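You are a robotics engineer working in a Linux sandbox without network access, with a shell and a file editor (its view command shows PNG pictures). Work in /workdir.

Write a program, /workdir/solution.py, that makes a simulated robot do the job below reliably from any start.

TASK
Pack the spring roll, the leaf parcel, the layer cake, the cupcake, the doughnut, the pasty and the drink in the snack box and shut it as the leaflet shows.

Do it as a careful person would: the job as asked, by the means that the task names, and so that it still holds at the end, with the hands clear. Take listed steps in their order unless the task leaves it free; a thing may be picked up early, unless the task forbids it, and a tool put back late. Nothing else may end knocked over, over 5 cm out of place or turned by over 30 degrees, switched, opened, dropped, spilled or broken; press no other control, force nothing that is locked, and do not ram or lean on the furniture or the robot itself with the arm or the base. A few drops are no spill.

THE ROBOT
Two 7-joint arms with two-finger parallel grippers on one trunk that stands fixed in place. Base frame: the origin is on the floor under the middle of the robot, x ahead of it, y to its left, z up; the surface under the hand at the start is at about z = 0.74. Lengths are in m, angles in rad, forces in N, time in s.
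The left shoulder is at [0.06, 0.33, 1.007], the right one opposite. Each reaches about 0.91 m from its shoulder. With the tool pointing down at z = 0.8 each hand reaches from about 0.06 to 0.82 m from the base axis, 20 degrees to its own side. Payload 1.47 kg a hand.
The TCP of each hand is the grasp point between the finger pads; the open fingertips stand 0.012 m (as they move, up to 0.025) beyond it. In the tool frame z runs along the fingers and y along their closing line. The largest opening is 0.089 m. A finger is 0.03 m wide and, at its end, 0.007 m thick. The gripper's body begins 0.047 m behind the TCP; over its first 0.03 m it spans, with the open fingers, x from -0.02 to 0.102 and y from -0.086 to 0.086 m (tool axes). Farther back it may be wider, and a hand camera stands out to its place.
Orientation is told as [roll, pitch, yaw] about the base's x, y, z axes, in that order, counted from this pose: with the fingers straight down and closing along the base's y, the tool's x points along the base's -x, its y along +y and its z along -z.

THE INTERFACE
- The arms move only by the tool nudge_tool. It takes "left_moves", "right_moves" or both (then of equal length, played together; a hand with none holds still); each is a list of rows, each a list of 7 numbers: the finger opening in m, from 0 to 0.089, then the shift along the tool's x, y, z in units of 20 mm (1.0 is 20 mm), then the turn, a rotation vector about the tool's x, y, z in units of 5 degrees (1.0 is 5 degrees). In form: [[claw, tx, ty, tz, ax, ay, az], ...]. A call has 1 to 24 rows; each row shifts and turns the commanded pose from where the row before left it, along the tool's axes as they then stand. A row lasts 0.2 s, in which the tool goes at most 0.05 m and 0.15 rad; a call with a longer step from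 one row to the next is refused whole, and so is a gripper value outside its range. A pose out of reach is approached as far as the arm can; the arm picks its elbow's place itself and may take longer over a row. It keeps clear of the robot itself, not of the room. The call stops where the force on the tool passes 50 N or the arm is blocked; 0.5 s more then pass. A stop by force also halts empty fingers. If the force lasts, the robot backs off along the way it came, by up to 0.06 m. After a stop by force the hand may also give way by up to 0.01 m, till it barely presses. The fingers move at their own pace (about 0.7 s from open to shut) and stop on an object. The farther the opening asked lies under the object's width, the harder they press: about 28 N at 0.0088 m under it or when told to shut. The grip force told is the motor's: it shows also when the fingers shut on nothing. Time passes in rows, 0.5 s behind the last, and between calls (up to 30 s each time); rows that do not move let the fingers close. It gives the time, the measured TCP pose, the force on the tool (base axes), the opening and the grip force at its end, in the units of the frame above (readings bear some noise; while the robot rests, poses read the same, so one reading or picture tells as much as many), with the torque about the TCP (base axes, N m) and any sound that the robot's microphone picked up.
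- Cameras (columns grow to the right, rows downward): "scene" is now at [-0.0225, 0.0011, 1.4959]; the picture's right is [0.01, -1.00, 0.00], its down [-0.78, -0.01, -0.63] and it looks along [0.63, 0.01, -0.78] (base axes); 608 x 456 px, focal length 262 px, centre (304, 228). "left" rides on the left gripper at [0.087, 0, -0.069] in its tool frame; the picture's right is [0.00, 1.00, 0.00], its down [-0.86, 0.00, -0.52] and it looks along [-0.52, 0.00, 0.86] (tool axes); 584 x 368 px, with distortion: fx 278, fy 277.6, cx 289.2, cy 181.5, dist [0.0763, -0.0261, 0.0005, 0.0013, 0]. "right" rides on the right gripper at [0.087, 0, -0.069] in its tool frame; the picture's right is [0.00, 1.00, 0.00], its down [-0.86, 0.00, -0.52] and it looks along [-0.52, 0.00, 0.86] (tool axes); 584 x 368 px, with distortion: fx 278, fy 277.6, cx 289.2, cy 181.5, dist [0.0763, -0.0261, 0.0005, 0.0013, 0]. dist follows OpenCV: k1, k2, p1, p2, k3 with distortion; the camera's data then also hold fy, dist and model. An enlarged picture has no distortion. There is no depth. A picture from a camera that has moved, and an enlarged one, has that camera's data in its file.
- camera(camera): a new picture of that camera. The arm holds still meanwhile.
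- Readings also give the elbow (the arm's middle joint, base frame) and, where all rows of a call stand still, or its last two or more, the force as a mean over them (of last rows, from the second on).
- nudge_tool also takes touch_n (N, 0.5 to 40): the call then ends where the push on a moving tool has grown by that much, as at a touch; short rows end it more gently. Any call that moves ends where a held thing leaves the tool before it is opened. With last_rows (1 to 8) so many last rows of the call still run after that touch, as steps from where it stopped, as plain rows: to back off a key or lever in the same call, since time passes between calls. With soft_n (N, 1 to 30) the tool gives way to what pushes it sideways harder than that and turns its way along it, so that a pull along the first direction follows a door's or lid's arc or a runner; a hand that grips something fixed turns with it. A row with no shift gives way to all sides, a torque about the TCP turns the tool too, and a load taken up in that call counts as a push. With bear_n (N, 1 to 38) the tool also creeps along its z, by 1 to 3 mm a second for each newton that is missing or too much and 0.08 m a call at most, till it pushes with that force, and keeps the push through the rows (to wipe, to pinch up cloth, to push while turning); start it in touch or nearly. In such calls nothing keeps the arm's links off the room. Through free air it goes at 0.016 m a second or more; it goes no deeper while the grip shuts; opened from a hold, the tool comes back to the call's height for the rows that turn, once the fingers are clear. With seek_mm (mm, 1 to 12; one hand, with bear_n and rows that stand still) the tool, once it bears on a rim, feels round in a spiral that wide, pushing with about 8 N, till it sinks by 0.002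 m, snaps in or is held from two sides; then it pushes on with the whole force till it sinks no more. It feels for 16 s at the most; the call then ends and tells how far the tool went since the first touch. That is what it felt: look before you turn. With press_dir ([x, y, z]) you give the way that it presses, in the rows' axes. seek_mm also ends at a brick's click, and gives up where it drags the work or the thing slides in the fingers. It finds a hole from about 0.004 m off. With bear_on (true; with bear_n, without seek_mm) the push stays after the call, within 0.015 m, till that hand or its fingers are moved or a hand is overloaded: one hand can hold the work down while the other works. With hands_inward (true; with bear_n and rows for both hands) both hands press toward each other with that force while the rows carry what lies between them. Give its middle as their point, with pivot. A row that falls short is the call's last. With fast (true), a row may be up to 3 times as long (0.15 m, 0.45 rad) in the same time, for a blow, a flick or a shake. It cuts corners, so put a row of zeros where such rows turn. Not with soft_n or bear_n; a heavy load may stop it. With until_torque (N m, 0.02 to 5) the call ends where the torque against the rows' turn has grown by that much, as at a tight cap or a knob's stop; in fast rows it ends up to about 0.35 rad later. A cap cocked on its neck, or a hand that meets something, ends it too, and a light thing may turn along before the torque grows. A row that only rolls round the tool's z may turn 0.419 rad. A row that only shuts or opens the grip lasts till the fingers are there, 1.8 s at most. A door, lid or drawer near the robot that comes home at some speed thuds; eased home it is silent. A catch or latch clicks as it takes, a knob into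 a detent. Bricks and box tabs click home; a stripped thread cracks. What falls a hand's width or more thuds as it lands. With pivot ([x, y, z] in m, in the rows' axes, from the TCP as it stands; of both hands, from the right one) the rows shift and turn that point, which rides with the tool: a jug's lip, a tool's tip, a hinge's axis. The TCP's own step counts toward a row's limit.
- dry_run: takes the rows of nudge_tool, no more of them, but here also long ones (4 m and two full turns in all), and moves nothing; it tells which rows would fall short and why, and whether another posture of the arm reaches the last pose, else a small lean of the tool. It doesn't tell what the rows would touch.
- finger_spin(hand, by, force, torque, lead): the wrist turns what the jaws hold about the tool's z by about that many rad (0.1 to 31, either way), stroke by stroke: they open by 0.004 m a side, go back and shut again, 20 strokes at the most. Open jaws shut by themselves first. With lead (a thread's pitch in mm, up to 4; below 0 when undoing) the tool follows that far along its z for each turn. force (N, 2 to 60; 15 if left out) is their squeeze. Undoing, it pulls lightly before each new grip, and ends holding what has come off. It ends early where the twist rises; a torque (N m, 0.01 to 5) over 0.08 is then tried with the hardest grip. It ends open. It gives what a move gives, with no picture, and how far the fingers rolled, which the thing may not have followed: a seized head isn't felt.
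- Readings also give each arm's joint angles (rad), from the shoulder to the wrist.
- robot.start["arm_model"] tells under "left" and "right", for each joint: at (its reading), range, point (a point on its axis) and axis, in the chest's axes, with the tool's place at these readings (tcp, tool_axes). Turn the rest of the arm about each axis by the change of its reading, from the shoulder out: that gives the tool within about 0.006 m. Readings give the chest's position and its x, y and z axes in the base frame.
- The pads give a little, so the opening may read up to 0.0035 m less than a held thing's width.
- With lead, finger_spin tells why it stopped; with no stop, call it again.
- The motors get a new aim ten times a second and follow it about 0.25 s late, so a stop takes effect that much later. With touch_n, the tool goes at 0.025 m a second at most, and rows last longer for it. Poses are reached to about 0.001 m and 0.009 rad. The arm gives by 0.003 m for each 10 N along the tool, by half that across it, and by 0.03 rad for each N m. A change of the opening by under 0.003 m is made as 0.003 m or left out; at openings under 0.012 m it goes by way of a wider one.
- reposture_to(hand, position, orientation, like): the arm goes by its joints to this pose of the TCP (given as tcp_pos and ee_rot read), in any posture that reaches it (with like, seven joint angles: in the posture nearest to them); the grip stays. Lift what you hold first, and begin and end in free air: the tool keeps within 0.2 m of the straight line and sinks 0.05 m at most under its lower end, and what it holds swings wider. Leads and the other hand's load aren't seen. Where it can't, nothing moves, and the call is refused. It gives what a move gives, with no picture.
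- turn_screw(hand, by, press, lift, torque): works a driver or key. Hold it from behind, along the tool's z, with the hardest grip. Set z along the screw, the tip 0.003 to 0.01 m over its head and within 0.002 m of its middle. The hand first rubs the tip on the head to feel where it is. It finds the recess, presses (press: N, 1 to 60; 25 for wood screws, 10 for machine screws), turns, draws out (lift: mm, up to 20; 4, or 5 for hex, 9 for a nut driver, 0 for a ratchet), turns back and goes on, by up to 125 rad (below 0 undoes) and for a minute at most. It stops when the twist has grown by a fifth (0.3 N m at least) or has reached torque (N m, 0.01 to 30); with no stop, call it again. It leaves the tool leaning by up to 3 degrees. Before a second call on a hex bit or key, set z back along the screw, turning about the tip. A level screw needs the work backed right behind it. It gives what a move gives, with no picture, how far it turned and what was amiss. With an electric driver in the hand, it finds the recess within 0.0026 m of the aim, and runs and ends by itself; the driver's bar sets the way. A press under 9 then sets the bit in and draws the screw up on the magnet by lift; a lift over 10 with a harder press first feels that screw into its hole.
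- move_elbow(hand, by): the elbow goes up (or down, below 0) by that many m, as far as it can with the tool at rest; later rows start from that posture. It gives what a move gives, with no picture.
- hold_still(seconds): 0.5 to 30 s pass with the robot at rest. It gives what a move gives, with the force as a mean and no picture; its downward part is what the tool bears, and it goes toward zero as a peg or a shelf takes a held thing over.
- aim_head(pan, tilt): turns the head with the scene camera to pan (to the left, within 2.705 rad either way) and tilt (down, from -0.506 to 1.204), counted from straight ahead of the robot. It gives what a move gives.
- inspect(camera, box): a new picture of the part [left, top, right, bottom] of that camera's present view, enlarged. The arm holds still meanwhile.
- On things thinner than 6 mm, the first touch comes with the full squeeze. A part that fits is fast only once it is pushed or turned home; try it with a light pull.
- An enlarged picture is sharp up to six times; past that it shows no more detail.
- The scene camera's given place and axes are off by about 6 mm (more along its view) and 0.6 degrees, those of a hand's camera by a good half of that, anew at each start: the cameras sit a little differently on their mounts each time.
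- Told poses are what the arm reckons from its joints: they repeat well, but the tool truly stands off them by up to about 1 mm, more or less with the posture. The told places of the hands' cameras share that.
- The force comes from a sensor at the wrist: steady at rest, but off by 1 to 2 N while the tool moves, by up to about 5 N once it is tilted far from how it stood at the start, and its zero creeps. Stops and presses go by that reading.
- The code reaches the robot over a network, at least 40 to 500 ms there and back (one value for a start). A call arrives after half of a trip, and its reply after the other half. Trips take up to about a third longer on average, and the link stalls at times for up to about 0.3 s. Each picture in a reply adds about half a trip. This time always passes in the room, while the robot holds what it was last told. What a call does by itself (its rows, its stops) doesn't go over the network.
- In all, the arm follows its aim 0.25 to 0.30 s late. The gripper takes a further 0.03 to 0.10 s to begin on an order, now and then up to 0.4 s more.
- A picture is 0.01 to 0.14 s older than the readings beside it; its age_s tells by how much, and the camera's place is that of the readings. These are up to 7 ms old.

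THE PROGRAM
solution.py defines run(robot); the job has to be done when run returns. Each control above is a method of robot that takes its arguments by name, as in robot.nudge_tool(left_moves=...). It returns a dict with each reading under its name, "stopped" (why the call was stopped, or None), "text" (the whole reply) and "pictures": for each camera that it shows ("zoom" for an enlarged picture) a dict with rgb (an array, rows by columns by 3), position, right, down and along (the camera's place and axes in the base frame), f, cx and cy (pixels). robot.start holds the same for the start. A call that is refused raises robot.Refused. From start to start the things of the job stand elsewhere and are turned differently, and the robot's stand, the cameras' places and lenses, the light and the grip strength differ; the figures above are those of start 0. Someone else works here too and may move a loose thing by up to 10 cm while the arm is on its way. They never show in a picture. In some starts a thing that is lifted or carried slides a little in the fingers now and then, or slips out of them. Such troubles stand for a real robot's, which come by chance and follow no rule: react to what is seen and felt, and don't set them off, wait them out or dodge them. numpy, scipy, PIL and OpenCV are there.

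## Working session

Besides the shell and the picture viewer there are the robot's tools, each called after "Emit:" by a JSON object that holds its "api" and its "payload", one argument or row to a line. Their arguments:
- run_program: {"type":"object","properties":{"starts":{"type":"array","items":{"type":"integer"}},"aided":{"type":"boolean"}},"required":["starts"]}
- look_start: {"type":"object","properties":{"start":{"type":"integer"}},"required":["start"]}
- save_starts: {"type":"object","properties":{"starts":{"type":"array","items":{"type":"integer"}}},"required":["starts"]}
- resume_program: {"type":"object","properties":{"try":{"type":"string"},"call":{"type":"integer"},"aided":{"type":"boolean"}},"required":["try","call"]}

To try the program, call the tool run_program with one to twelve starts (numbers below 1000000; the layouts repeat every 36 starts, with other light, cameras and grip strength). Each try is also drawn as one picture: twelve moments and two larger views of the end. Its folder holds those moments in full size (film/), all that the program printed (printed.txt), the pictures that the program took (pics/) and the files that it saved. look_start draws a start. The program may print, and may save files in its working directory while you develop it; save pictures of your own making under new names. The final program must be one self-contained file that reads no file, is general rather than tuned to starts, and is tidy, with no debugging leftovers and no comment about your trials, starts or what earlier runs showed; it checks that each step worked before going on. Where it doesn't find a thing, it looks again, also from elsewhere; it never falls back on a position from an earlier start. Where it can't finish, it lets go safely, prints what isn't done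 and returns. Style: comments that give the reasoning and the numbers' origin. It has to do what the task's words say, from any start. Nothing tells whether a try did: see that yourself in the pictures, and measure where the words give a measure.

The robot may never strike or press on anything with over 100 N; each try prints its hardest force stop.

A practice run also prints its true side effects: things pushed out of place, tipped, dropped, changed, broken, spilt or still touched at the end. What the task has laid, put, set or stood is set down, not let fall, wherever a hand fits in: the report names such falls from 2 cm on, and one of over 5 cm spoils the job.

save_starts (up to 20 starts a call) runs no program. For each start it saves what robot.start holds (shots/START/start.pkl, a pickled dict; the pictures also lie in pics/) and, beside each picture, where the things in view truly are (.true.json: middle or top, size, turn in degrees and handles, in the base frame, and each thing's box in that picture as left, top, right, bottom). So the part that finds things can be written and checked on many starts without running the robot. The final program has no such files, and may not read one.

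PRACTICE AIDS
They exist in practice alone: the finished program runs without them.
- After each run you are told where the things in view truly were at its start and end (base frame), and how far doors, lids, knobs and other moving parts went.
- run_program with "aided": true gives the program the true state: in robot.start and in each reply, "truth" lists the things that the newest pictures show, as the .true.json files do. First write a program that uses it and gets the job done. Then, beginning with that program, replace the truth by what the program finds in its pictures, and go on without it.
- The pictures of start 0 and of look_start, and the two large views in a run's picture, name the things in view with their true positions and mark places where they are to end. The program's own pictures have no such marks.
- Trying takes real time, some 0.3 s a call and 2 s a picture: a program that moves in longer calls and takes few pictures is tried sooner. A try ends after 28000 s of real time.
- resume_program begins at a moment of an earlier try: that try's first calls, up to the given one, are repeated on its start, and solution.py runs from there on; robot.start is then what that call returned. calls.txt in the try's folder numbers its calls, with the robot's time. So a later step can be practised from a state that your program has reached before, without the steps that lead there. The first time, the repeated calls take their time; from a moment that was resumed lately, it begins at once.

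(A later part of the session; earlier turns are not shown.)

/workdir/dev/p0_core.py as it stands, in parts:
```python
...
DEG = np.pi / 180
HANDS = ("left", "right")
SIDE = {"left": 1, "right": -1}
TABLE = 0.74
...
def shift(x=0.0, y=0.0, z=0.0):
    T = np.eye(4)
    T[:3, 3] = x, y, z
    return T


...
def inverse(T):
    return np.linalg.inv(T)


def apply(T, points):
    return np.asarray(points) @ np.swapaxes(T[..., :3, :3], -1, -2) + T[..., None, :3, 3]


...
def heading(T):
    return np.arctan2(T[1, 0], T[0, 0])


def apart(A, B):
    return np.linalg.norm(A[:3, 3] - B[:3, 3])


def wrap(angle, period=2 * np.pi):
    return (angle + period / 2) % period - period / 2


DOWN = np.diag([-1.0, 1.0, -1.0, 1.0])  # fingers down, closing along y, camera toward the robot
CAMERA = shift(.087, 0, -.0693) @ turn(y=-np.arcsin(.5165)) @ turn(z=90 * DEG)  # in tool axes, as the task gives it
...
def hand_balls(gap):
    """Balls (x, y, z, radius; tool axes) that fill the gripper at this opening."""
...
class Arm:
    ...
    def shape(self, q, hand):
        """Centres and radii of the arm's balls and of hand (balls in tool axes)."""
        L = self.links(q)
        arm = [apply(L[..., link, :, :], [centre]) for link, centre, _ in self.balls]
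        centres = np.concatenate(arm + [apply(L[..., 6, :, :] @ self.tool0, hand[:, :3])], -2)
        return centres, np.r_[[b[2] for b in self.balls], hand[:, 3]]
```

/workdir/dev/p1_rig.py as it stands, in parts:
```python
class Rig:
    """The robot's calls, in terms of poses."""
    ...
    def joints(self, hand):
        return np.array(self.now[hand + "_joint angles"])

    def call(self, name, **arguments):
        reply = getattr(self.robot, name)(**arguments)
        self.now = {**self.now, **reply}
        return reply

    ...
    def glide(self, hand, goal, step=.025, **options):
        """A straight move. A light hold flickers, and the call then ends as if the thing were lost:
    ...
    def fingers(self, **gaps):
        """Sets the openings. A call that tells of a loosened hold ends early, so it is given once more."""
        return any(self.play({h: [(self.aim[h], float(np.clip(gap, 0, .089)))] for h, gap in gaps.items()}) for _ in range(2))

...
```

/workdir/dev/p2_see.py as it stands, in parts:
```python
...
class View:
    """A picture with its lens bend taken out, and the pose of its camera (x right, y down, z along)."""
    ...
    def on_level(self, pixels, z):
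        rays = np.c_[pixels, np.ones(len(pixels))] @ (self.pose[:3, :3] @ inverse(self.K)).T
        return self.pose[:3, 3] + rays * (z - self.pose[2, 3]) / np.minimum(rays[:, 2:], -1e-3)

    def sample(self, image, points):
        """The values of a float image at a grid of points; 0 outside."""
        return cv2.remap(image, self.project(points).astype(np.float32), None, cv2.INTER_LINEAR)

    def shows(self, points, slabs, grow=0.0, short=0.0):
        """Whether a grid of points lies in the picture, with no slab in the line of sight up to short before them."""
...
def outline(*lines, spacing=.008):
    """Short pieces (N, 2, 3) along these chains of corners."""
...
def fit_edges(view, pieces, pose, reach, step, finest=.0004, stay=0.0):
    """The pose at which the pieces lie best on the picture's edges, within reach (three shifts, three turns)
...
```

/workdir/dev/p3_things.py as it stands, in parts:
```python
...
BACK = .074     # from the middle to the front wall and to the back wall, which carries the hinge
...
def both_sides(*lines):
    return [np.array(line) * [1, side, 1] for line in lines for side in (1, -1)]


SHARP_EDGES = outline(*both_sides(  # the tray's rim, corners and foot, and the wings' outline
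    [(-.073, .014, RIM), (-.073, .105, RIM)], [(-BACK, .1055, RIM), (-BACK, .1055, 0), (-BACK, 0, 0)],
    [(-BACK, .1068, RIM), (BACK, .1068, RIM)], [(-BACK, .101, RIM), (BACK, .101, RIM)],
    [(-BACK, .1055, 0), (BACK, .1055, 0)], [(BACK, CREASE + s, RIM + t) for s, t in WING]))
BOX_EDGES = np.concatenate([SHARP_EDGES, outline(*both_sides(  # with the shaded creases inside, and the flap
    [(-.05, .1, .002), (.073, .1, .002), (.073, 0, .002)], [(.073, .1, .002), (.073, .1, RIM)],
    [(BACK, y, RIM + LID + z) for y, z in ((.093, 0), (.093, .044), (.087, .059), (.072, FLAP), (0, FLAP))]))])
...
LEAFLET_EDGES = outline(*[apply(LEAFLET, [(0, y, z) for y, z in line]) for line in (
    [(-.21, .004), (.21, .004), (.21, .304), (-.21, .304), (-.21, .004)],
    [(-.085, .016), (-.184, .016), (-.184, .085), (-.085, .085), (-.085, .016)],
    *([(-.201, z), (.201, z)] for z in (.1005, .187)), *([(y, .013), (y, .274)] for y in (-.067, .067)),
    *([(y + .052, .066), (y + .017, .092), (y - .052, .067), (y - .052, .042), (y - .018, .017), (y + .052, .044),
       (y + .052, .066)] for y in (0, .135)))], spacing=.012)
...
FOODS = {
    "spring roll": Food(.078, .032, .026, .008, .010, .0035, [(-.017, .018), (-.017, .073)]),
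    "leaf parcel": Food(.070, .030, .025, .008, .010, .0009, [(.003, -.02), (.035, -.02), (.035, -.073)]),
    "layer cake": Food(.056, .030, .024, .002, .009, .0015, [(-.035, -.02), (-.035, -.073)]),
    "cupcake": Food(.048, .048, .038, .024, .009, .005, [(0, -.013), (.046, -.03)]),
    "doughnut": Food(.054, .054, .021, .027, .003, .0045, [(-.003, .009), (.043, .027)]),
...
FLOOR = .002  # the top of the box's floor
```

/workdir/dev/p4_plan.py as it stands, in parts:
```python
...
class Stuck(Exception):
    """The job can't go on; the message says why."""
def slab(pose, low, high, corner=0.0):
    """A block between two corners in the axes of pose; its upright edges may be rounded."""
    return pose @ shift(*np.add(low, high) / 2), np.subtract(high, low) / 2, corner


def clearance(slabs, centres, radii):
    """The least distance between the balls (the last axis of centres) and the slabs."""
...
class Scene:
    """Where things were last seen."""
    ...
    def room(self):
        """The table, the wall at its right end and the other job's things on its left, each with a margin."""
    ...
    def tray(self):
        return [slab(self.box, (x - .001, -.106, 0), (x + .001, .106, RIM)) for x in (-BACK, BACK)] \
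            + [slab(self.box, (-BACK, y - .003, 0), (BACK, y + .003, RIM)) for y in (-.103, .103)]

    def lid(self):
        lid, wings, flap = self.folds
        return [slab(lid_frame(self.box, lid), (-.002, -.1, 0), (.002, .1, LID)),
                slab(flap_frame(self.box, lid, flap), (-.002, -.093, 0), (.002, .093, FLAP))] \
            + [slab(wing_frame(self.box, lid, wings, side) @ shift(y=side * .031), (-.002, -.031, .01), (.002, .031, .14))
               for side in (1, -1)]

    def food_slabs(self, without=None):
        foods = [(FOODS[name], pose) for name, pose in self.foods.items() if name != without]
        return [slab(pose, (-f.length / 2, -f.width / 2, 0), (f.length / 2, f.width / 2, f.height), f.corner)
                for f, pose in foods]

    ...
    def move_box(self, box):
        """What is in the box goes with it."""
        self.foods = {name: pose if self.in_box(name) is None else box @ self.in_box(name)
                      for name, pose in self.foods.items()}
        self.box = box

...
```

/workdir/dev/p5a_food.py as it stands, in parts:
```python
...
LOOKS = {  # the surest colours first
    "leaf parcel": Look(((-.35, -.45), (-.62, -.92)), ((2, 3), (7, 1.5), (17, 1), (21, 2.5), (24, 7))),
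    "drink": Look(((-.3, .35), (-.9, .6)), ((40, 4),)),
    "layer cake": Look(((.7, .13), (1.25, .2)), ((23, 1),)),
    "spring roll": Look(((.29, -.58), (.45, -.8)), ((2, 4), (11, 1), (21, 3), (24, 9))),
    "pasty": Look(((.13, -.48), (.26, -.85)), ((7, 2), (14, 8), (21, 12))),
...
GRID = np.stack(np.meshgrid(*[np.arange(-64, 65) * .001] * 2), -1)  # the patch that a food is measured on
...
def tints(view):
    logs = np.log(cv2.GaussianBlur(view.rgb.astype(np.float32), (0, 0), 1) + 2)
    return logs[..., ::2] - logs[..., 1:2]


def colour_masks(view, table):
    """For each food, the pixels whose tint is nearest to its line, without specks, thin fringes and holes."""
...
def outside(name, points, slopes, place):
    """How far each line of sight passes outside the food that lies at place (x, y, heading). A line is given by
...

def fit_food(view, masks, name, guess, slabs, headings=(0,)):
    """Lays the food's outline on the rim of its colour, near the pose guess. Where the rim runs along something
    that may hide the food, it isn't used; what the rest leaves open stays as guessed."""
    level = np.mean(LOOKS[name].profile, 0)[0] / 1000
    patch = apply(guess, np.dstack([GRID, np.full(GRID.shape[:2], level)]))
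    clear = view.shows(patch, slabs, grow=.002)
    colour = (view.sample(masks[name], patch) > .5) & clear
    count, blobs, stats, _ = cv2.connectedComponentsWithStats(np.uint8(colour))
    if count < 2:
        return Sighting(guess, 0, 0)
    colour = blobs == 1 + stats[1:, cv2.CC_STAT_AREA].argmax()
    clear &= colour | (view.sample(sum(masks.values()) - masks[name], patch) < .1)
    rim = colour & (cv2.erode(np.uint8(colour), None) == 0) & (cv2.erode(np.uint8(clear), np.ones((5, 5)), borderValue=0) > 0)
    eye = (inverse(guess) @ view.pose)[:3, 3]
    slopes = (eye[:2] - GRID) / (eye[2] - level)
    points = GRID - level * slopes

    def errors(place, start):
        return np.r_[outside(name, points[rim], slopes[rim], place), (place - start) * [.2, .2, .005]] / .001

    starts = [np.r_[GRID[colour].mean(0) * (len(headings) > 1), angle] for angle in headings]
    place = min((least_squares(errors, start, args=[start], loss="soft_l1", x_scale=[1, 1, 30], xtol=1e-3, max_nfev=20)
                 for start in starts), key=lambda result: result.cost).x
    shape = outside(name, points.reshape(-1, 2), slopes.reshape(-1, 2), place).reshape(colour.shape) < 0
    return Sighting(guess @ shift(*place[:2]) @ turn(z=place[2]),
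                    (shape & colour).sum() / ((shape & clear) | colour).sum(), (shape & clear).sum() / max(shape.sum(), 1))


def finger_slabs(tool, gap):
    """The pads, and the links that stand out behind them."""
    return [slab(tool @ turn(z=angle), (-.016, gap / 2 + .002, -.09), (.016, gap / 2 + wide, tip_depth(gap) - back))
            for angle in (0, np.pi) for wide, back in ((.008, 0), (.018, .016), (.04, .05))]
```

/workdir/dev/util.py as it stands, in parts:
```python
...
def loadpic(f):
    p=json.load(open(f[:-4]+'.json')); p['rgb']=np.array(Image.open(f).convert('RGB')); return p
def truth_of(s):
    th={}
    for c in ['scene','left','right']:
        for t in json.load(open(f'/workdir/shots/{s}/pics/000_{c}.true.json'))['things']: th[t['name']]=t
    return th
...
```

```bash
cd /workdir/dev; cat data.py v10.py v15.py fake.py all.sh util.py; cat ../mont.py
```

```text
from util import *
def entries(run):
    d=f'/workdir/runs/{run}'; L=pickle.load(open(d+'/log.pkl','rb'))
    P=sorted((p for p in glob.glob(d+'/pics/*.png') if not os.path.basename(p).startswith('000_')),key=lambda p:int(os.path.basename(p).split('_')[0]))
    out=[]; i=0
    for e in L:   # pictures taken by angs() aren't logged: match by the camera's name and time
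        while i<len(P):
            j=json.load(open(P[i][:-4]+'.json')); i+=1
            if P[i-1].endswith(e['camera']+'.png') and (e['camera']=='scene' or np.linalg.norm(np.array(j['position'])-e['now'][e['camera']+'_tcp_pos'])<.12) and abs(j.get('time_s',e['now']['t'])-e['now']['t'])<.3:
                e['file']=P[i-1]; e['run']=run; out.append(e); break
    M={h:mount_of(View(loadpic(f'{d}/pics/000_{h}.png'))) for h in HANDS}
    for e in out: e['mount']=M.get(e['camera'],np.eye(4))
    return out
src=open('/workdir/dev/p5_eyes_aided.py').read(); exec(src[:src.index('class Eyes')])
def mount_of(view):
    edges = apply(inverse(CAMERA), FINGER_EDGES.reshape(-1, 3)).reshape(-1, 2, 3)
    pose, score = fit_edges(view, edges, view.told, [.012, .012, .012, 0, 0, .001], .002, .0001)
    return inverse(pose) @ view.told
def view_of(e): return View(loadpic(e['file']),e['mount'])
def true_pose(t): return shift(*t['centre'][:2],t['foot_top_z'][0])@turn(z=t['yaw']*DEG)
if __name__=='__main__':
    for r in ['030_start0','030_start28','030_start1','030_start9','027_start13','025_start13']:
        E=entries(r); print(r,len(E),len(glob.glob(f'/workdir/runs/{r}/pics/*.png')),len(pickle.load(open(f'/workdir/runs/{r}/log.pkl','rb'))))
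    print(open(E[0]['file'][:-4]+'.json').read())
from data import *
from v7 import tbox
exec(open('p4_plan.py').read()); exec(open('p5a_food.py').read())
RUNS=['030_start0','030_start28','030_start1','030_start9']
def table_tint(v,bench):
    pts=apply(bench,np.dstack([*np.meshgrid(np.linspace(-.34,.3,120),np.linspace(-.5,.38,160)),np.zeros((160,120))]))
    return np.median(v.sample(tints(v),pts)[v.shows(pts,[])],0)
def setup(r):
    E=entries(r); B=tbox(E[0]); return E,{c:table_tint(View(loadpic(f'/workdir/runs/{r}/pics/000_{c}.png')),B) for c in('left','right','scene')}
def occl(e,n):
    sc=Scene(tbox(e)); sc.foods={k:true_pose(t) for k,t in e['truth'].items() if k in FOODS and k in e['seen']}
    c=e['camera']; return sc.tray()+sc.lid()+sc.food_slabs(n)+(finger_slabs(e['aim'][c],e['gap'][c]) if c!='scene' else [])
if __name__=='__main__':
    rows=[]; rng=np.random.default_rng(0); t0=time.time()
    for r in RUNS:
        E,W=setup(r)
        for i,e in enumerate(E[:75]):
            v=view_of(e); M=colour_masks(v,W[e['camera']])
            for n in FOODS:
                if n not in e['seen'] or e['truth'][n]['tilt']>3: continue
                P=true_pose(e['truth'][n]); s=fit_food(v,M,n,P@shift(*rng.uniform(-.004,.004,2))@turn(z=rng.uniform(-.1,.1)),occl(e,n))
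                d=s.pose[:3,3]-P[:3,3]; ray=P[:3,3]-v.pose[:3,3]; u=ray[:2]/np.linalg.norm(ray[:2])
                rows.append(dict(r=r,i=i,n=n,cam=e['camera'],tag=e['tag'],dist=np.linalg.norm(ray),slope=np.linalg.norm(ray[:2])/-ray[2],match=s.match,share=s.share,d=d[:2]*1e3,rad=d[:2]@u*1e3,loc=(inverse(P)@s.pose)[:2,3]*1e3,yaw=wrap(heading(s.pose)-heading(P),np.pi)/DEG))
    pickle.dump(rows,open('rows.pkl','wb')); print(len(rows),time.time()-t0)
from v10 import *
def refine(view,box,others):
    sc=Scene(box); mids=apply(box,SHARP_EDGES.mean(1))[None]
    pieces=SHARP_EDGES[view.shows(mids,sc.tray()+sc.lid()+others,short=.015)[0]]
    if len(pieces)<20: return box,0,len(pieces)
    return *fit_edges(view,pieces,box,[.009,.009,0,0,0,.05],.003,stay=.6/len(pieces)/.004**2),len(pieces)
def others_of(e):
    sc=Scene(tbox(e)); sc.foods={k:true_pose(t) for k,t in e['truth'].items() if k in FOODS and k in e['seen']}; c=e['camera']
    return sc.food_slabs()+(finger_slabs(e['aim'][c],e['gap'][c]) if c!='scene' else [])
if __name__=='__main__':
  rng=np.random.default_rng(0); rows=[]; print(len(SHARP_EDGES))
  for r in RUNS:
    for e in entries(r)[:78]:
        if e['camera']=='scene': continue
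        v=view_of(e); B=tbox(e); P,s,n=refine(v,B@shift(*rng.uniform(-.004,.004,2))@turn(z=rng.uniform(-.02,.02)),others_of(e))
        if s==0: continue
        a=rng.uniform(0,7); _,s2,n2=refine(v,B@shift(*np.array([np.cos(a),np.sin(a)])*rng.uniform(.03,.1)),others_of(e))
        d=inverse(B)@P; rows.append((r[4:],e['tag'][:24],e['camera'],n,s,*d[:2,3]*1e3,heading(d)/DEG,np.linalg.norm(v.pose[:3,3]-B[:3,3]),s2,n2))
  X=np.array([r[3:] for r in rows])
  for lo,hi in((20,35),(35,50),(50,70),(70,100),(100,300)):
    m=(X[:,0]>=lo)&(X[:,0]<hi); er=np.hypot(X[m,2],X[m,3]); m2=(X[:,7]>=lo)&(X[:,7]<hi)
    print(lo,m.sum(),'score',np.percentile(X[m,1],[0,10,50]).round(2),'moved',np.percentile(X[m2,6],[50,90,100]).round(2),'err',np.percentile(er,[50,90,100]).round(1),'yaw',np.percentile(abs(X[m,4]),[50,90,100]).round(1))
  for r in rows:
    if r[3]>=35 and (np.hypot(r[5],r[6])>3.5 or r[4]<.35): print(r[:3],np.round(r[3:9],2))
from util import *
import io,contextlib
for f in ('p1_rig','p4_plan','dbg','p6_pack'): exec(open('/workdir/dev/'+f+'.py').read())
class Fake:
    class Refused(Exception): pass
    def __init__(s,n):
        s.start=pickle.load(open(f'/workdir/shots/{n}/start.pkl','rb')); st=s.start; s.t=0; s.calls=0
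        s.arm={h:Arm(st['arm_model'][h],np.array(st['chest position']),SIDE[h]) for h in HANDS}
        s.q={h:np.array(st[h+'_joint angles']) for h in HANDS}; s.gap={h:.089 for h in HANDS}; s.aim={h:s.arm[h].tool(s.q[h]) for h in HANDS}
        st.update(s.reply())
    def reply(s,text=''):
        s.calls+=1; r=dict(stopped=None,text=text,t=s.t)
        for h in HANDS:
            T=s.arm[h].tool(s.q[h]); r.update({h+'_tcp_pos':T[:3,3],h+'_ee_rot':Rotation.from_matrix((T@DOWN)[:3,:3]).as_euler('xyz'),h+'_joint angles':s.q[h],h+'_width':s.gap[h] or .007,h+'_finger_force':2.,h+'_force':[0,0,0]})
        return r
    def nudge_tool(s,left_moves=None,right_moves=None,**k):
        text=''
        for h,rows in(('left',left_moves),('right',right_moves)):
            for r in rows or ():
                s.aim[h]=s.aim[h]@shift(*np.array(r[1:4])*.02)@turn(*np.array(r[4:])*5*DEG); s.gap[h]=r[0]
                s.q[h],ok=s.arm[h].follow(s.q[h],s.aim[h],6); s.t+=.2
                if not ok or (np.minimum(s.q[h]-s.arm[h].low,s.arm[h].high-s.q[h])<0).any(): text='out of reach'
        s.t+=1; return s.reply(text)
    def reposture_to(s,hand,position,orientation,like):
        s.q[hand]=np.array(like); s.aim[hand]=s.arm[hand].tool(s.q[hand]); s.t+=3; return s.reply()
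    def hold_still(s,seconds): return s.reply()
class FakeEyes:
    def __init__(s,scene): s.scene=scene
    def look(s,*a): s.seen=list(FOODS); return s
    def in_hand(s,h,n,p): return p
    def find_leaflet(s,v): pass
def layout(n,seed=0):
    rng=np.random.default_rng(n+100*seed); th=truth_of(n); b=th['snack box']['centre']; sc=Scene(shift(b[0],b[1],TABLE))
    LF=pickle.load(open('/workdir/dev/leaflets.pkl','rb')); sc.leaflet=sc.box@LF[n]
    for nme in FOODS:
        if nme in th: sc.foods[nme]=shift(*th[nme]['centre'][:2],TABLE)@turn(z=th[nme]['yaw']*DEG)
    for nme,f in FOODS.items():
        while nme not in sc.foods:
            P=sc.box@shift(rng.uniform(.11,.28),rng.uniform(-.18,.14))@turn(z=rng.uniform(0,6.3)); B=food_balls(f,P)
            if clearance(sc.slabs()[1:],B[:,:3],B[:,3])>.022 and np.hypot(P[0,3]-.06,abs(P[1,3])-.33)<.85: sc.foods[nme]=P
    return sc
def trial(n,seed=0,show=False):
    R=Fake(n); rig=Rig(R); sc=layout(n,seed); P=Packer(rig,FakeEyes(sc)); out=io.StringIO(); t0=time.time(); res='ok'
    pos={k:(inverse(sc.box)@v)[:2,3].round(2).tolist() for k,v in sc.foods.items()}
    with contextlib.redirect_stdout(out):
        try:
            for name in FOODS: P.pack(name)
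        except Stuck as e: res='STUCK %s %s'%(e,pos[name])
    o=out.getvalue()
    if show: print(pos); print(o)
    print(n,res,'t %.0f calls %d cpu %.0f'%(R.t,R.calls,time.time()-t0),'room',o.count(' room '),'staged',o.count('False'),'nopush',o.count('no push'),'!!',o.count('!!')+o.count('no route')+o.count('blocked'),flush=True)
    return P
if __name__=='__main__':
    a=sys.argv[1:]; 
    for n in eval(a[0]): trial(n,int(a[1]) if len(a)>1 else 0,len(a)>2)
#!/bin/bash
cd /workdir/dev; (python3 fake.py "range(0,36,2)" $1 > /tmp/a.txt 2>&1 &  python3 fake.py "range(1,36,2)" $1 > /tmp/b.txt 2>&1; wait); sort -n /tmp/a.txt /tmp/b.txt > /tmp/c.txt; grep -v " ok .*nopush 0 !! 0" /tmp/c.txt | cut -c1-150; awk '/ ok /{n++;t+=$4;r+=$10;s+=$12;c+=$8}END{print n" ok; mean t",t/n,"cpu",c/n,"room",r/n,"staged",s/n}' /tmp/c.txt
import json,pickle,sys,time,glob,os
from PIL import Image
exec(open('/workdir/dev/p0_core.py').read()); exec(open('/workdir/dev/p2_see.py').read()); exec(open('/workdir/dev/p3_things.py').read())
np.set_printoptions(precision=4,suppress=True,linewidth=170)
def loadpic(f):
    p=json.load(open(f[:-4]+'.json')); p['rgb']=np.array(Image.open(f).convert('RGB')); return p
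def truth_of(s):
    th={}
    for c in ['scene','left','right']:
        for t in json.load(open(f'/workdir/shots/{s}/pics/000_{c}.true.json'))['things']: th[t['name']]=t
    return th
def draw(im,view,pieces,pose,col,z=1):
    e=view.project(apply(pose,pieces.reshape(-1,3))).reshape(-1,2,2)
    for a,b in e:
        if np.abs(np.r_[a,b]).max()<3000: cv2.line(im,tuple((((a+.5)*z-.5)*16).astype(int)),tuple(((((a+b)/2+.5)*z-.5)*16).astype(int)),col,1,cv2.LINE_AA,4)
def sheet(ims,cols,out='/workdir/pics/a.png'):
    h=max(i.shape[0] for i in ims); w=max(i.shape[1] for i in ims); S=np.zeros((h*((len(ims)+cols-1)//cols),w*cols,3),np.uint8)
    for k,i in enumerate(ims): S[k//cols*h:k//cols*h+i.shape[0],k%cols*w:k%cols*w+i.shape[1]]=i
    Image.fromarray(S).save(out)
import sys
from PIL import Image, ImageDraw
def mont(files,out,cols=3,rot=False,scale=1.0):
    ims=[Image.open(f).convert('RGB') for f in files]
    if rot: ims=[i.rotate(180) for i in ims]
    if scale!=1: ims=[i.resize((int(i.width*scale),int(i.height*scale)),Image.LANCZOS) for i in ims]
    w=max(i.width for i in ims);h=max(i.height for i in ims)
    W=Image.new('RGB',(w*cols,h*((len(ims)+cols-1)//cols)))
    for k,i in enumerate(ims):
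        ImageDraw.Draw(i).text((3,3),'/'.join(files[k].split('/')[-3:]),fill=(255,255,0))
        W.paste(i,((k%cols)*w,(k//cols)*h))
    W.save(out)
if __name__=='__main__':
    a=sys.argv[1:]
    out=a.pop(0);cols=int(a.pop(0));rot=False;sc=1
    while a[0].startswith('-'):
        o=a.pop(0)
        if o=='-r':rot=True
        if o.startswith('-s'):sc=float(o[2:])
    mont(a,out,cols,rot,sc)
```

View /workdir/start0/pics/000_scene.png

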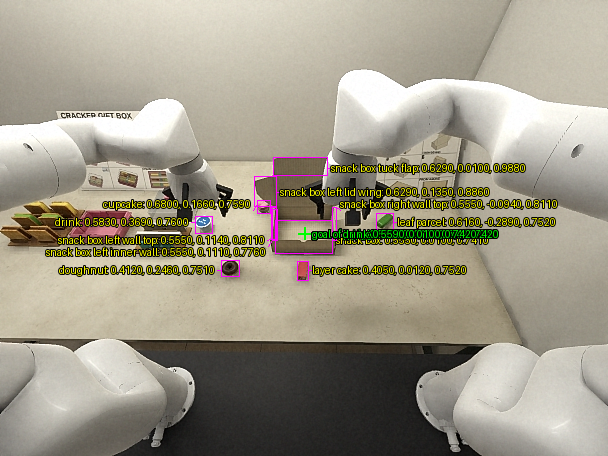

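```bash
cd /workdir; ls runs; ls runs/030_start28 runs/030_start28/film; cat runs/030_start28/printed.txt | head -100; cat dev/v7.py dev/v3.py
```

```text
003_start0
004_start0
005_start0
006_start0
007_start0
008_start0
009_start13
010_start3
011_start13
012_start13
013_start13
014_start13
015_start13
016_start0
016_start1
017_start13
018_start13
019_start13
020_start13
021_start1
021_start13
022_start1
023_start1
024_start13
025_start13
026_start13
027_start13
028_start13
029_start13
030_start0
030_start1
030_start28
030_start9
031_start9
032_start9
033_start9
runs/030_start28:
calls.txt
film
film.png
log.pkl
pics
printed.txt
solution.py

runs/030_start28/film:
00_0s.png
01_24s.png
02_47s.png
03_87s.png
04_126s.png
05_180s.png
06_224s.png
07_315s.png
08_435s.png
09_568s.png
10_615s.png
11_639s.png
leaflet [ 0.22  -0.378] 0.2 0.32
spring roll room [-0.16  0.04] []
  wall 0.0068
spring roll right 1.1 0.2 True
   set [-17  18] 0  t89   pushed [-18  74] 1  t100
leaf parcel right 0.8 0.0 True
   set [  3 -20] 0  t140   pushed [ 34 -21] 0  t151
   pushed [ 36 -72] 0  t165
layer cake right 0.8 0.0 True
   moved at stage 1
layer cake room [-0.2   0.12] []
  wall 0.0068
layer cake right 0.8 0.0 True
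   set [-35 -20] 0  t243   pushed [-35 -74] -1  t254
cupcake left 0.7 0.0 True
   set [  0 -13]   t295   pushed [ 43 -30]   t306
doughnut left 2.6 0.4 False
doughnut left 1.2 0.0 True
   !! t=364 stopped in row 2 (left hand): the held thing left the tool
   set [-2  8]   t383   pushed [42 28]   t394
pasty right 2.7 0.4 False
pasty right 1.0 0.0 True
   set [-25  19] 0  t459
drink left 2.1 0.4 False
   gap 52.0 w 54.2 [17.6]
drink left 0.7 0.2 True
   gap 52.0 w 54.9 [17.9]
   set [-12 -29]   t532
  wall 0.0068
pinch [0.0019, 0.0019]
wings [lid 39.4] lid None flap 0.0 LW 94.1 RW 94.7 box [0.606, -0.141, 0.741] -90.0 0 F [0.8, 2.7, 3.2] [-0.7, -2.7, -1.9]
fork out left [lid 48.5] lid 47.9 flap 112.9 LW 88.2 RW 88.2 box [0.616, -0.139, 0.741] -90.0 0 F [0.4, -0.6, 2.0] [-0.9, -1.6, 1.4]
lower [lid 74.0] lid 72.7 flap 109.9 LW 88.8 RW 88.5 box [0.618, -0.138, 0.741] -90.0 0 F [0.3, -0.6, 1.8] [-1.4, 1.1, -0.1]
free [lid 90.0] lid 88.8 flap 90.8 LW 89.1 RW 88.6 box [0.62, -0.138, 0.741] -90.0 0 F [0.4, 0.0, 1.8] [-0.7, -0.3, 0.1]
from data import *
def tbox(e):
    t=e['truth']['snack box']; return shift(*t['centre'][:2],TABLE)@turn(z=wrap(t['yaw']*DEG+np.pi/2,np.pi))
if __name__=='__main__':
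  ims=[]
  for r,tag,k in(('030_start0','look_at survey',1),('030_start0','push stow',0),('030_start28','put set_aside',0),('030_start28','in_hand put',0),('030_start28','push stow',2),('030_start28','slide_box',0)):
    e=[x for x in entries(r) if x['tag'].startswith(tag)][k]; v=view_of(e); im=cv2.resize(v.rgb,None,fx=1.35,fy=1.35,interpolation=cv2.INTER_CUBIC)
    draw(im,v,OPEN_EDGES,tbox(e),(255,0,0),1.35); ims.append(im)
  sheet(ims,2)
from data import *
runs=sys.argv[1:]
ims=[]
for r in runs:
    E=entries(r)
    for n in FOODS:
        c=[e for e in E if n in e['seen'] and e['camera']!='scene']
        best=None
        for e in c:
            v=view_of(e); p=np.array(e['truth'][n]['centre']); d=np.linalg.norm(p-v.pose[:3,3]); x,y=v.project(p[None])[0]
            if 60<x<520 and 50<y<320 and (best is None or abs(d-.17)<best[0]): best=(abs(d-.17),v,x,y,d)
        if best is None: ims.append(np.zeros((10,10,3),np.uint8)); continue
        _,v,x,y,d=best; h=.05*278/d
        M=np.array([[100/h,0,100-100/h*x],[0,100/h,100-100/h*y]]); ims.append(cv2.warpAffine(v.rgb,M,(200,200),flags=cv2.INTER_CUBIC))
sheet(ims,7)
```

```bash
cd /workdir; grep -B1 -A1 "in hand" runs/0{2,3}*/printed.txt | cut -c1-150 | head -90
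```

```text
runs/021_start1/printed.txt-layer cake right 0.7 0.0 True
runs/021_start1/printed.txt:   gap 28.5 w 28.8 [0.6, 1.5, 1.0, 1.0];  in hand [ 0.    -0.     0.005] 0 1.4
runs/021_start1/printed.txt-   set [-0.034 -0.02 ] 180 tilt 0 box [-0.119  0.075] 0.0 t 200
--
runs/021_start1/printed.txt-   gap 45.5 w 45.5 [1.1];   !! t=232 stopped (left hand): the held thing left the tool
runs/021_start1/printed.txt:  in hand [ 0.0023 -0.      0.0016] 0 0.6
runs/021_start1/printed.txt-   set [-0.001 -0.014] -124 tilt 0 box [-0.119  0.075] 0.0 t 247
--
runs/025_start13/printed.txt-doughnut left 2.7 0.6 False
runs/025_start13/printed.txt:   gap 49.5 w 49.3 [1.2];  in hand [0.0003 0.     0.0004] 180 1.5
runs/025_start13/printed.txt-doughnut left 0.9 0.0 True
runs/025_start13/printed.txt:   gap 49.5 w 49.3 [2.1];  in hand [0.0002 0.0006 0.0005] 180 2.0
runs/025_start13/printed.txt-   set [-0.039  0.014] -59 tilt 180 box [-0.004 -0.139] 43.0 t 265
--
runs/027_start13/printed.txt-layer cake right 0.9 0.1 True
runs/027_start13/printed.txt:   gap 28.5 w 28.8 [1.7];  in hand [ 0.001 -0.002  0.   ] 0 1.4
runs/027_start13/printed.txt-   set [-0.036 -0.021] 0 tilt 0 box [0. 0.] 0.0 t 115
--
runs/030_start0/printed.txt-doughnut left 2.5 0.2 False
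runs/030_start0/printed.txt:   in hand [-0.002 -0.001  0.027] 9 13.3
runs/030_start0/printed.txt-   !! t=321 stopped (left hand): the held thing left the tool
runs/030_start0/printed.txt:   in hand [-0.055 -0.011  0.106] 0 0.0
runs/030_start0/printed.txt-   lost on the way
--
runs/030_start0/printed.txt-   !! t=428 stopped in row 2 (left hand): the held thing left the tool
runs/030_start0/printed.txt:   in hand [-0.     0.     0.006] 0 1.3
runs/030_start0/printed.txt:   in hand [-0.     0.     0.006] 0 1.1
runs/030_start0/printed.txt-doughnut left 2.3 0.0 False
--
runs/030_start0/printed.txt-   gap 49.5 w 49.9 [7.0]
runs/030_start0/printed.txt:   in hand [-0.001  0.001  0.003] 0 0.7
runs/030_start0/printed.txt-doughnut left 2.3 0.0 False
--
runs/030_start1/printed.txt-layer cake right 0.9 0.0 True
runs/030_start1/printed.txt:   in hand [0.    0.    0.005] 1 1.1
runs/030_start1/printed.txt-   set [-34 -20] 0  t205   pushed [-35 -74] 0  t215
--
runs/030_start1/printed.txt-   !! t=499 stopped (left hand): the held thing left the tool
runs/030_start1/printed.txt:   in hand [0.003 0.001 0.095] 0 0.0
runs/030_start1/printed.txt-   lost on the way
--
runs/030_start1/printed.txt-   !! t=538 stopped in row 3 (left hand): the held thing left the tool
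runs/030_start1/printed.txt:   in hand [-0.004 -0.019  0.03 ] 0 0.1
runs/030_start1/printed.txt:   in hand [-0.004 -0.019  0.095] 0 0.1
runs/030_start1/printed.txt-   lost on the way
--
runs/030_start9/printed.txt-   !! t=118 stopped in row 2 (left hand): the held thing left the tool
runs/030_start9/printed.txt:   in hand [0.    0.    0.011] 0 0.6
runs/030_start9/printed.txt:   in hand [ 0.    -0.     0.012] 0 0.8
runs/030_start9/printed.txt-layer cake left 2.1 0.0 False
```

```bash
cd /workdir/dev; cat > v16.py <<'E'
from v10 import *
for s in range(36):
    v=View(loadpic(f'/workdir/shots/{s}/pics/000_scene.png')); c=truth_of(s)['snack box']['centre']; t0=time.time()
    P,sc=fit_edges(v,BOX_EDGES,shift(.56,0,TABLE),[.2,.26,0,0,0,.15],.012)
    t1=time.time()-t0
    # no box: search beside it
    _,s2=fit_edges(v,BOX_EDGES,shift(c[0]-.2,c[1],TABLE),[.1,.26,0,0,0,.15],.012)
    _,s3=fit_edges(v,BOX_EDGES,shift(c[0],c[1]+.2,TABLE),[.15,.1,0,0,0,.15],.012)
    print(s,((P[:2,3]-c[:2])*1e3).round(),round(heading(P)/DEG,1),'%.2f | %.2f %.2f'%(sc,s2,s3),'%.1fs'%t1,end=' ;; ' if s%2==0 else '\n')
E
python3 v16.py
```

```text
0 [-4.  0.] 0.1 0.49 | 0.12 0.17 0.6s ;; 1 [11.  9.] 0.8 0.51 | 0.11 0.21 0.5s
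2 [8. 8.] -0.1 0.52 | 0.10 0.21 0.5s ;; 3 [-14. -10.] -0.1 0.54 | 0.13 0.18 0.5s
4 [12.  9.] 0.8 0.45 | 0.10 0.16 0.6s ;; 5 [7. 8.] 0.7 0.57 | 0.12 0.17 0.5s
6 [-3.  5.] -0.1 0.55 | 0.13 0.17 0.5s ;; 7 [ 6. -3.] 1.1 0.53 | 0.12 0.15 0.5s
8 [ 2. -2.] 0.0 0.56 | 0.18 0.19 0.5s ;; 9 [ 1. -4.] 0.5 0.58 | 0.14 0.17 0.6s
10 [11.  3.] -0.3 0.54 | 0.09 0.23 0.5s ;; 11 [-5. -2.] -0.9 0.47 | 0.11 0.16 0.5s
12 [ 5. -2.] -0.1 0.59 | 0.10 0.20 0.6s ;; 13 [11. 14.] -1.3 0.42 | 0.10 0.14 0.6s
14 [6. 0.] -0.1 0.57 | 0.10 0.18 0.5s ;; 15 [6. 1.] -0.3 0.55 | 0.15 0.16 0.5s
16 [11.  1.] 0.5 0.42 | 0.10 0.18 0.6s ;; 17 [-2. 11.] -0.3 0.53 | 0.17 0.16 0.6s
18 [-1. -1.] -0.4 0.61 | 0.13 0.18 0.6s ;; 19 [10. 15.] -0.7 0.48 | 0.11 0.17 0.6s
20 [-8. -6.] -0.9 0.52 | 0.13 0.18 0.6s ;; 21 [-9. -5.] 1.2 0.52 | 0.16 0.14 0.6s
22 [-0. -3.] -0.1 0.48 | 0.10 0.20 0.6s ;; 23 [ 7. -0.] -0.3 0.55 | 0.10 0.17 0.6s
24 [-0.  7.] -0.5 0.52 | 0.14 0.23 0.6s ;; 25 [-4. -0.] 0.0 0.51 | 0.12 0.17 0.6s
26 [14.  9.] 0.7 0.48 | 0.10 0.21 0.6s ;; 27 [17. -4.] 1.2 0.55 | 0.10 0.17 0.6s
28 [ 5. -3.] -0.1 0.51 | 0.08 0.14 0.6s ;; 29 [-19.  -9.] 0.7 0.58 | 0.14 0.19 0.6s
30 [-3. -3.] 0.1 0.59 | 0.17 0.18 0.6s ;; 31 [-5. -2.] 0.4 0.56 | 0.13 0.20 0.6s
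32 [-8.  4.] 0.0 0.51 | 0.16 0.23 0.6s ;; 33 [-4.  0.] -0.4 0.49 | 0.13 0.20 0.6s
34 [-6. -7.] -0.7 0.53 | 0.13 0.17 0.6s ;; 35 [-5.  1.] -0.1 0.56 | 0.15 0.17 0.6s
```

```bash
cd /workdir/dev; cat > v17.py <<'E'
from util import *
for n in FOODS:
    print(n,[ (s,truth_of(s)[n]['tilt']) for s in range(36) if n in truth_of(s) and truth_of(s)[n]['tilt']>2], sum(n in truth_of(s) for s in range(36)))
E
python3 v17.py; cat ../runs/025_start13/printed.txt | cut -c1-130 | tail -30
```

```text
spring roll [] 30
leaf parcel [] 31
layer cake [] 29
cupcake [] 33
doughnut [] 31
pasty [] 31
drink [] 31
   pushed([ 0 32 32  0]) to [ 0.035 -0.074] [ 0.036 -0.074] 0 tilt 0 box [0. 0.] 0.0 t 88
layer cake right 0.9 0.1 True
   gap 28.5 w 28.8 [1.3];   set [-0.035 -0.02 ] 0 tilt 0 box [0. 0.] 0.0 t 113
   pushed([90  0  0 12]) to [-0.035 -0.074] [-0.035 -0.075] -1 tilt 0 box [0. 0.] 0.0 t 122
cupcake left 2.5 0.6 False
   !! t=137 stopped in row 1 (left hand): the held thing left the tool
   gap 43.0 w 44.0 [1.1];cupcake left 0.7 0.0 True
   gap 43.0 w 42.9 [2.2];   set [ 0.    -0.013] 121 tilt 0 box [0. 0.] 0.0 t 172
   pushed([ 0  0 12  0]) to [ 0.046 -0.03 ] [ 0.042 -0.03 ] 111 tilt 0 box [0. 0.] 0.0 t 181
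doughnut left 1.1 0.2 True
   gap 49.5 w 48.8 [2.0];   !! t=212 stopped in row 5 (left hand): the force on the tool passed its limit at 53 N (the readings ar
doughnut left 2.7 0.6 False
   gap 49.5 w 49.3 [1.2];  in hand [0.0003 0.     0.0004] 180 1.5
doughnut left 0.9 0.0 True
   gap 49.5 w 49.3 [2.1];  in hand [0.0002 0.0006 0.0005] 180 2.0
   set [-0.039  0.014] -59 tilt 180 box [-0.004 -0.139] 43.0 t 265
  no push [0.036, -0.004, -0.004]
pasty left 2.1 0.0 False
   !! t=279 stopped in row 1 (left hand): the held thing left the tool
   gap 30.6 w 31.2 [2.8];pasty left 2.1 0.0 False
   gap 30.6 w 31.2 [3.1];pasty left 2.1 0.0 False
   !! t=314 stopped in row 1 (left hand): the held thing left the tool
   gap 30.6 w 31.7 [2.1];pasty left 2.1 0.0 False
   gap 30.6 w 31.2 [2.7];pasty left 2.1 0.0 False
   gap 30.6 w 31.2 [2.7];pasty left 2.1 0.0 False
   !! t=368 stopped in row 1 (left hand): the held thing left the tool
   gap 30.6 w 31.2 [1.8];pasty left 2.1 0.0 False
   gap 30.6 w 31.2 [2.5];pasty left 2.1 0.0 False
   gap 30.6 w 29.6 [22.5];   !! t=404 stopped in row 1 (left hand): the held thing left the tool
STUCK pasty
```

```bash
cd /workdir/dev; python3 - <<'E'
s=open('p5a_food.py').read()
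old=s[s.index("    starts = [np.r_[GRID"):s.index("    shape = outside(")]
new='''    starts = [np.r_[GRID[colour].mean(0) * (len(headings) > 1), angle] for angle in headings]
    fits = [least_squares(errors, start, args=[start], loss="soft_l1", x_scale=[1, 1, 30], xtol=1e-3, max_nfev=20)
            for start in starts]
    place = min(fits, key=lambda fit: fit.cost).x if fits else np.zeros(3)
'''
s=s.replace(old,new)
s=s.replace('''what the rest leaves open stays as guessed."""''','''what the rest leaves open stays as guessed. headings: the turns
    from the guess to begin at; with none, the guess is only judged."""''')
s=s.replace('''    level = np.mean(LOOKS[name].profile, 0)[0] / 1000
''','''    level = colour_level(name)
''')
s=s.replace('''def fit_food(''','''def colour_level(name):
    return np.mean(LOOKS[name].profile, 0)[0] / 1000


def fit_food(''')
open('p5a_food.py','w').write(s)
E
cat > p5_eyes.py <<'E'


FINGER_EDGES = outline(*both_sides(  # the open fingertips as the hand's camera sees them, in tool axes
    [(.016, .0514, -.001), (.016, .0514, .0105), (.016, .0464, .0105)], [(.013, .0444, .0105), (-.012, .0444, .0105)],
    [(-.014, .0444, .008), (-.014, .0444, -.025)]), spacing=.0015)


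def camera_mount(picture):
    """How a hand's camera sits off its told pose, from where it sees its own open fingers."""
    view = View(picture)
    edges = apply(inverse(CAMERA), FINGER_EDGES.reshape(-1, 3)).reshape(-1, 2, 3)
    return inverse(fit_edges(view, edges, view.told, [.012, .012, .012, 0, 0, .001], .002, .0001)[0]) @ view.told


def fit_box(view, guess, slabs):
    """The open box's pose within a centimetre of the guess, and its score; None if too little of it is in view."""
    there = Scene(guess)
    pieces = SHARP_EDGES[view.shows(apply(guess, SHARP_EDGES.mean(1))[None], there.tray() + there.lid() + slabs, short=.015)[0]]
    if len(pieces) >= 50:  # fewer, and they may all run one way
        return fit_edges(view, pieces, guess, [.009, .009, 0, 0, 0, .05], .003, stay=.6 / len(pieces) / .004 ** 2)


class Eyes:
    """Takes the pictures, and keeps the scene up to date with them."""

    def __init__(self, rig):
        self.rig, pictures = rig, rig.now["pictures"]
        self.mount = {"scene": np.eye(4), **{hand: camera_mount(pictures[hand]) for hand in HANDS}}
        self.scene = Scene(self.first_sight(View(pictures["scene"])))
        top = apply(self.scene.bench, np.dstack([*np.mgrid[-.34:.3:.005, -.5:.38:.005], np.zeros((128, 176))]))
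        views = {camera: View(pictures[camera], mount) for camera, mount in self.mount.items()}
        self.table = {camera: np.median(view.sample(tints(view), top)[view.shows(top, [])], 0) for camera, view in views.items()}
        for camera, view in views.items():
            self.read(camera, view)

    def view(self, camera):
        return View(self.rig.call("camera", camera=camera)["pictures"][camera], self.mount[camera])

    def first_sight(self, view):
        """Seeks the box all over the table in front; if it doesn't show, the hands rise and part."""
        for spread in (.3, .4, None):
            box, score = fit_edges(view, BOX_EDGES, shift(.56, 0, TABLE), [.2, .26, 0, 0, 0, .15], .012)
            if score > .32:  # the box gives about 0.5, anything else 0.2
                return box
            if spread is None:
                raise Stuck("the box can't be found")
            for hand in HANDS:
                self.rig.glide(hand, shift(*self.rig.aim[hand][:2, 3], 1.1) @ DOWN)
                self.rig.glide(hand, shift(.35, SIDE[hand] * spread, 1.1) @ DOWN)
            view = self.view("scene")

    def robot_slabs(self, camera):
        """The parts of the robot that may stand in this camera's view."""
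        slabs = []
        for hand in HANDS:
            tool, gap = self.rig.pose(hand), self.rig.gap[hand]
            slabs += finger_slabs(tool, gap)
            if hand != camera:
                centres, radii = self.rig.arm[hand].shape(self.rig.joints(hand), hand_balls(gap)[-6:])
                slabs += [slab(shift(*c), [-r] * 3, [r] * 3, r) for c, r in zip(centres, radii * 1.1)]
        return slabs

    @staticmethod
    def differs(view, old, new):
        """Whether a new sighting says more than the old: a camera errs by up to 3 % of its distance."""
        return apart(old, new) >= .04 * (apart(view.pose, new) - .25)

    def find_box(self, view, hiding):
        """Tells whether the picture agrees with where the box is now taken to be."""
        scene, hiding = self.scene, hiding + self.scene.food_slabs()
        here = fit_box(view, scene.box, hiding)
        if here is None:
            return True
        away = fit_box(view, fit_edges(view, BOX_EDGES, scene.box, [.12, .12, 0, 0, 0, .15], .012, .003)[0], hiding)
        box, score = away if away and away[1] > here[1] + .08 else here
        if score > .42 and self.differs(view, scene.box, box):
            scene.move_box(box)
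        return score > .35

    def find_leaflet(self, view):
        pose, score = fit_edges(view, LEAFLET_EDGES, self.scene.bench @ shift(.19, -.33), [.09, .11, 0, 0, 0, .22], .012)
        print('leaflet', (inverse(self.scene.bench) @ pose)[:2, 3].round(3), round(heading(pose) / DEG, 1), round(score, 2))  #D
        if score > .2:
            self.scene.leaflet = pose

    def resting(self, x, y):
        """A pose on the table, or on the box's floor."""
        u, v = (inverse(self.scene.box) @ [x, y, 0, 1])[:2]
        return shift(x, y, TABLE + FLOOR * (abs(u) < BACK and abs(v) < .1))

    def patches(self, view, mask, name):
        """Poses under the three largest patches of the food's colour that could be it, by their size and place."""
        food, (_, _, stats, centres) = FOODS[name], cv2.connectedComponentsWithStats(np.uint8(mask))
        points = view.on_level(centres, TABLE + colour_level(name))
        size = stats[:, cv2.CC_STAT_AREA] * np.square(points - view.pose[:3, 3]).sum(1) / view.K[0, 0] ** 2
        u, v, _ = apply(inverse(self.scene.bench), points).T
        likely = (size > .15 * food.length * food.width) & (u > -.36) & (u < .45) & (v > -.56) & (v < .4)
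        return [self.resting(*points[i, :2]) for i in np.argsort(-size) if i > 0 and likely[i]][:3]

    def read(self, camera, view, held=None):
        """Books what the picture shows; gives the names of the foods in it. The one in the hand is left out."""
        scene, hiding = self.scene, self.robot_slabs(camera)
        if not any(scene.folds) and not self.find_box(view, hiding) and camera != "scene":
            self.find_box(self.view("scene"), self.robot_slabs("scene"))
        hiding += scene.room()[2:] + scene.tray() + scene.lid()
        if held:
            scene = copy(scene)
        view.masks, seen = colour_masks(view, self.table[camera]), []
        names = [name for name in LOOKS if name != held]
        for name in names:  # first where each was
            if name in scene.foods:
                old = scene.foods[name]
                found = fit_food(view, view.masks, name, old, hiding + scene.food_slabs(name))
                self.log(name, 'old', found, view)  #D
                if found.match > .6 and found.share > .3:
                    seen.append(name)
                    if self.differs(view, old, found.pose):
                        scene.foods[name] = found.pose
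        for name in names:  # then the others, wherever their colour shows
            food = FOODS[name]
            for guess in self.patches(view, view.masks[name], name) if name not in seen else ():
                turns = np.arange(4) * 45 * DEG if food.length > food.width else [0]
                found = fit_food(view, view.masks, name, guess, hiding + scene.food_slabs(name), turns)
                self.log(name, 'new', found, view)  #D
                others = [block for other, block in zip(scene.foods, scene.food_slabs()) if other in seen]
                if found.match > .6 and found.share > .55 and clearance(others, found.pose[None, :3, 3], 0) > .008:
                    scene.foods[name] = found.pose
                    seen.append(name)
                    break
        return seen

    def look(self, camera, held=None):
        return self.read(camera, self.view(camera), held)

    def log(self, *a): pass  #D
E
cat > v18.py <<'E'
# first sight on all 36 starts
from v10 import *
exec(open('p1_rig.py').read()); exec(open('p5_eyes.py').read())
class R:
    class Refused(Exception): pass
    def __init__(s,n): s.start=pickle.load(open(f'/workdir/shots/{n}/start.pkl','rb'))
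    def camera(s,camera): print('[asked %s]'%camera,end=''); return s.start
LF=pickle.load(open('/workdir/dev/leaflets.pkl','rb'))
rows=[]
for n in eval(sys.argv[1]):
    th=truth_of(n); c=th['snack box']['centre']
    def log(self,name,kind,f,view):
        t=th.get(name); rows.append((n,name,kind,apart(view.pose,f.pose)>.75,f.match,f.share,np.linalg.norm(f.pose[:2,3]-t['centre'][:2]) if t else np.nan,(f.pose[:2,3]-c[:2]).round(2)))
    Eyes.log=log
    t0=time.time(); r=R(n); E=Eyes(Rig(r)); E.scene.leaflet=shift(*c[:2],TABLE)@LF[n]
    for cam in ('scene','left','right'): E.read(cam,View(r.start['pictures'][cam],E.mount[cam]))
    print(n,'box',((E.scene.box[:2,3]-c[:2])*1e3).round(),end=' ')
    for k,f in FOODS.items():
        if k in E.scene.foods and k in th:
            P=E.scene.foods[k]; e=np.linalg.norm(P[:2,3]-th[k]['centre'][:2])*1e3
            print('%s %.0f%s'%(k[:3],e,'/%.0f'%abs(wrap(heading(P)/DEG-th[k]['yaw'],180)) if f.length>f.width else ''),end=' ')
        elif k in th: print('MISS-'+k[:4],end=' ')
        elif k in E.scene.foods: print('?'+k[:4],end=' ')
    print('%.1fs'%(time.time()-t0))
pickle.dump(rows,open('rows.pkl','wb'))
E
python3 v18.py "range(36)"
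```

```text
0 box [-4.  0.] lea 3/1 lay 3/1 cup 316 dou 1 pas 4/1 dri 6 7.7s
1 box [1. 1.] spr 1/1 lay 2/1 cup 2 pas 1/0 dri 1 6.3s
2 box [ 3. -3.] spr 7/1 lea 3/1 lay 8/0 cup 4 MISS-doug MISS-past dri 2 6.4s
3 box [-0.  1.] spr 1/0 lea 3/1 MISS-laye cup 2 dou 2 pas 1/0 dri 2 6.5s
4 box [1. 1.] spr 2/1 lea 1/1 cup 17 dou 2 pas 1/0 dri 2 6.8s
5 box [ 0. -1.] spr 6/4 lea 1/1 lay 2/1 cup 1 dou 1 dri 4 7.6s
6 box [-3.  5.] spr 2/0 lea 2/1 lay 3/1 cup 5 dou 6 pas 3/1 6.6s
7 box [ 0. -1.] spr 1/0 lea 2/0 cup 4 dou 4 pas 2/4 dri 3 7.4s
8 box [ 2. -2.] spr 6/1 lea 3/1 lay 3/1 cup 5 dou 1 pas 2/0 dri 3 8.2s
9 box [ 1. -4.] spr 4/11 lea 1/0 lay 5/0 cup 340 dou 6 pas 2/2 7.9s
10 box [11.  3.] spr 3/0 lea 9/0 cup 3 dou 5 pas 5/1 dri 12 7.4s
11 box [-5. -2.] spr 5/0 lay 3/1 cup 2 dou 6 MISS-drin 6.4s
12 box [ 5. -2.] MISS-spri lea 1/0 lay 4/6 cup 1 dou 3 pas 3/1 7.1s
13 box [ 1. -1.] spr 0/0 lea 6/1 lay 0/1 cup 1 dou 2 pas 2/1 dri 1 8.3s
14 box [6. 0.] spr 2/8 MISS-laye cup 1 dou 1 pas 2/0 dri 7 7.1s
15 box [6. 1.] spr 6/5 lea 1/1 lay 6/2 dou 1 pas 4/3 dri 7 7.0s
16 box [-2.  1.] lea 1/0 lay 3/0 MISS-cupc dou 7 pas 2/1 dri 3 7.5s
17 box [-2.  0.] lea 12/7 lay 5/1 cup 1 dou 11 pas 10/13 dri 1 7.7s
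18 box [-1. -1.] spr 0/2 lea 1/1 lay 4/1 cup 3 MISS-doug pas 1/0 7.3s
19 box [0. 2.] spr 0/2 lea 1/0 cup 1 pas 5/4 dri 2 6.4s
20 box [2. 1.] spr 3/12 lea 4/1 lay 1/0 dou 2 pas 2/1 dri 3 7.5s
21 box [ 1. -1.] spr 2/0 lay 8/1 cup 4 MISS-doug pas 2/3 dri 2 6.5s
22 box [-0. -3.] lea 1/0 lay 7/0 cup 3 dou 2 pas 1/0 dri 1 7.6s
23 box [ 7. -0.] spr 2/0 lay 4/1 cup 358 dou 3 pas 5/2 dri 4 8.0s
24 box [-0.  7.] spr 2/5 MISS-leaf lay 1/0 cup 1 dou 2 dri 2 7.5s
25 box [2. 1.] spr 1/0 lea 1/1 lay 6/1 cup 3 dri 3 7.6s
26 box [3. 1.] spr 2/1 lea 2/1 lay 10/1 cup 395 dou 3 pas 5/3 7.8s
27 box [3. 0.] lea 3/1 lay 13/3 cup 3 dou 2 pas 1/0 dri 1 7.0s
28 box [ 5. -3.] lea 2/1 lay 4/11 cup 2 dou 1 MISS-past dri 4 6.6s
29 box [1. 1.] spr 4/1 lea 1/0 lay 4/1 cup 2 MISS-doug dri 2 7.3s
30 box [-3. -3.] spr 1/0 lea 0/0 cup 2 dou 4 pas 3/0 dri 2 8.1s
31 box [-5. -2.] spr 2/0 MISS-leaf lay 7/1 cup 6 pas 1/0 dri 1 7.3s
32 box [3. 1.] spr 1/0 lea 2/0 MISS-laye cup 6 dou 5 pas 3/0 dri 4 7.6s
33 box [-4.  0.] spr 3/1 lea 3/4 cup 2 pas 2/4 dri 3 6.4s
34 box [4. 1.] spr 2/0 lea 10/2 cup 1 dou 2 pas 4/2 dri 4 6.9s
35 box [-5.  1.] spr 4/7 lea 5/1 lay 2/2 dou 2 pas 12/1 dri 2 6.2s
```

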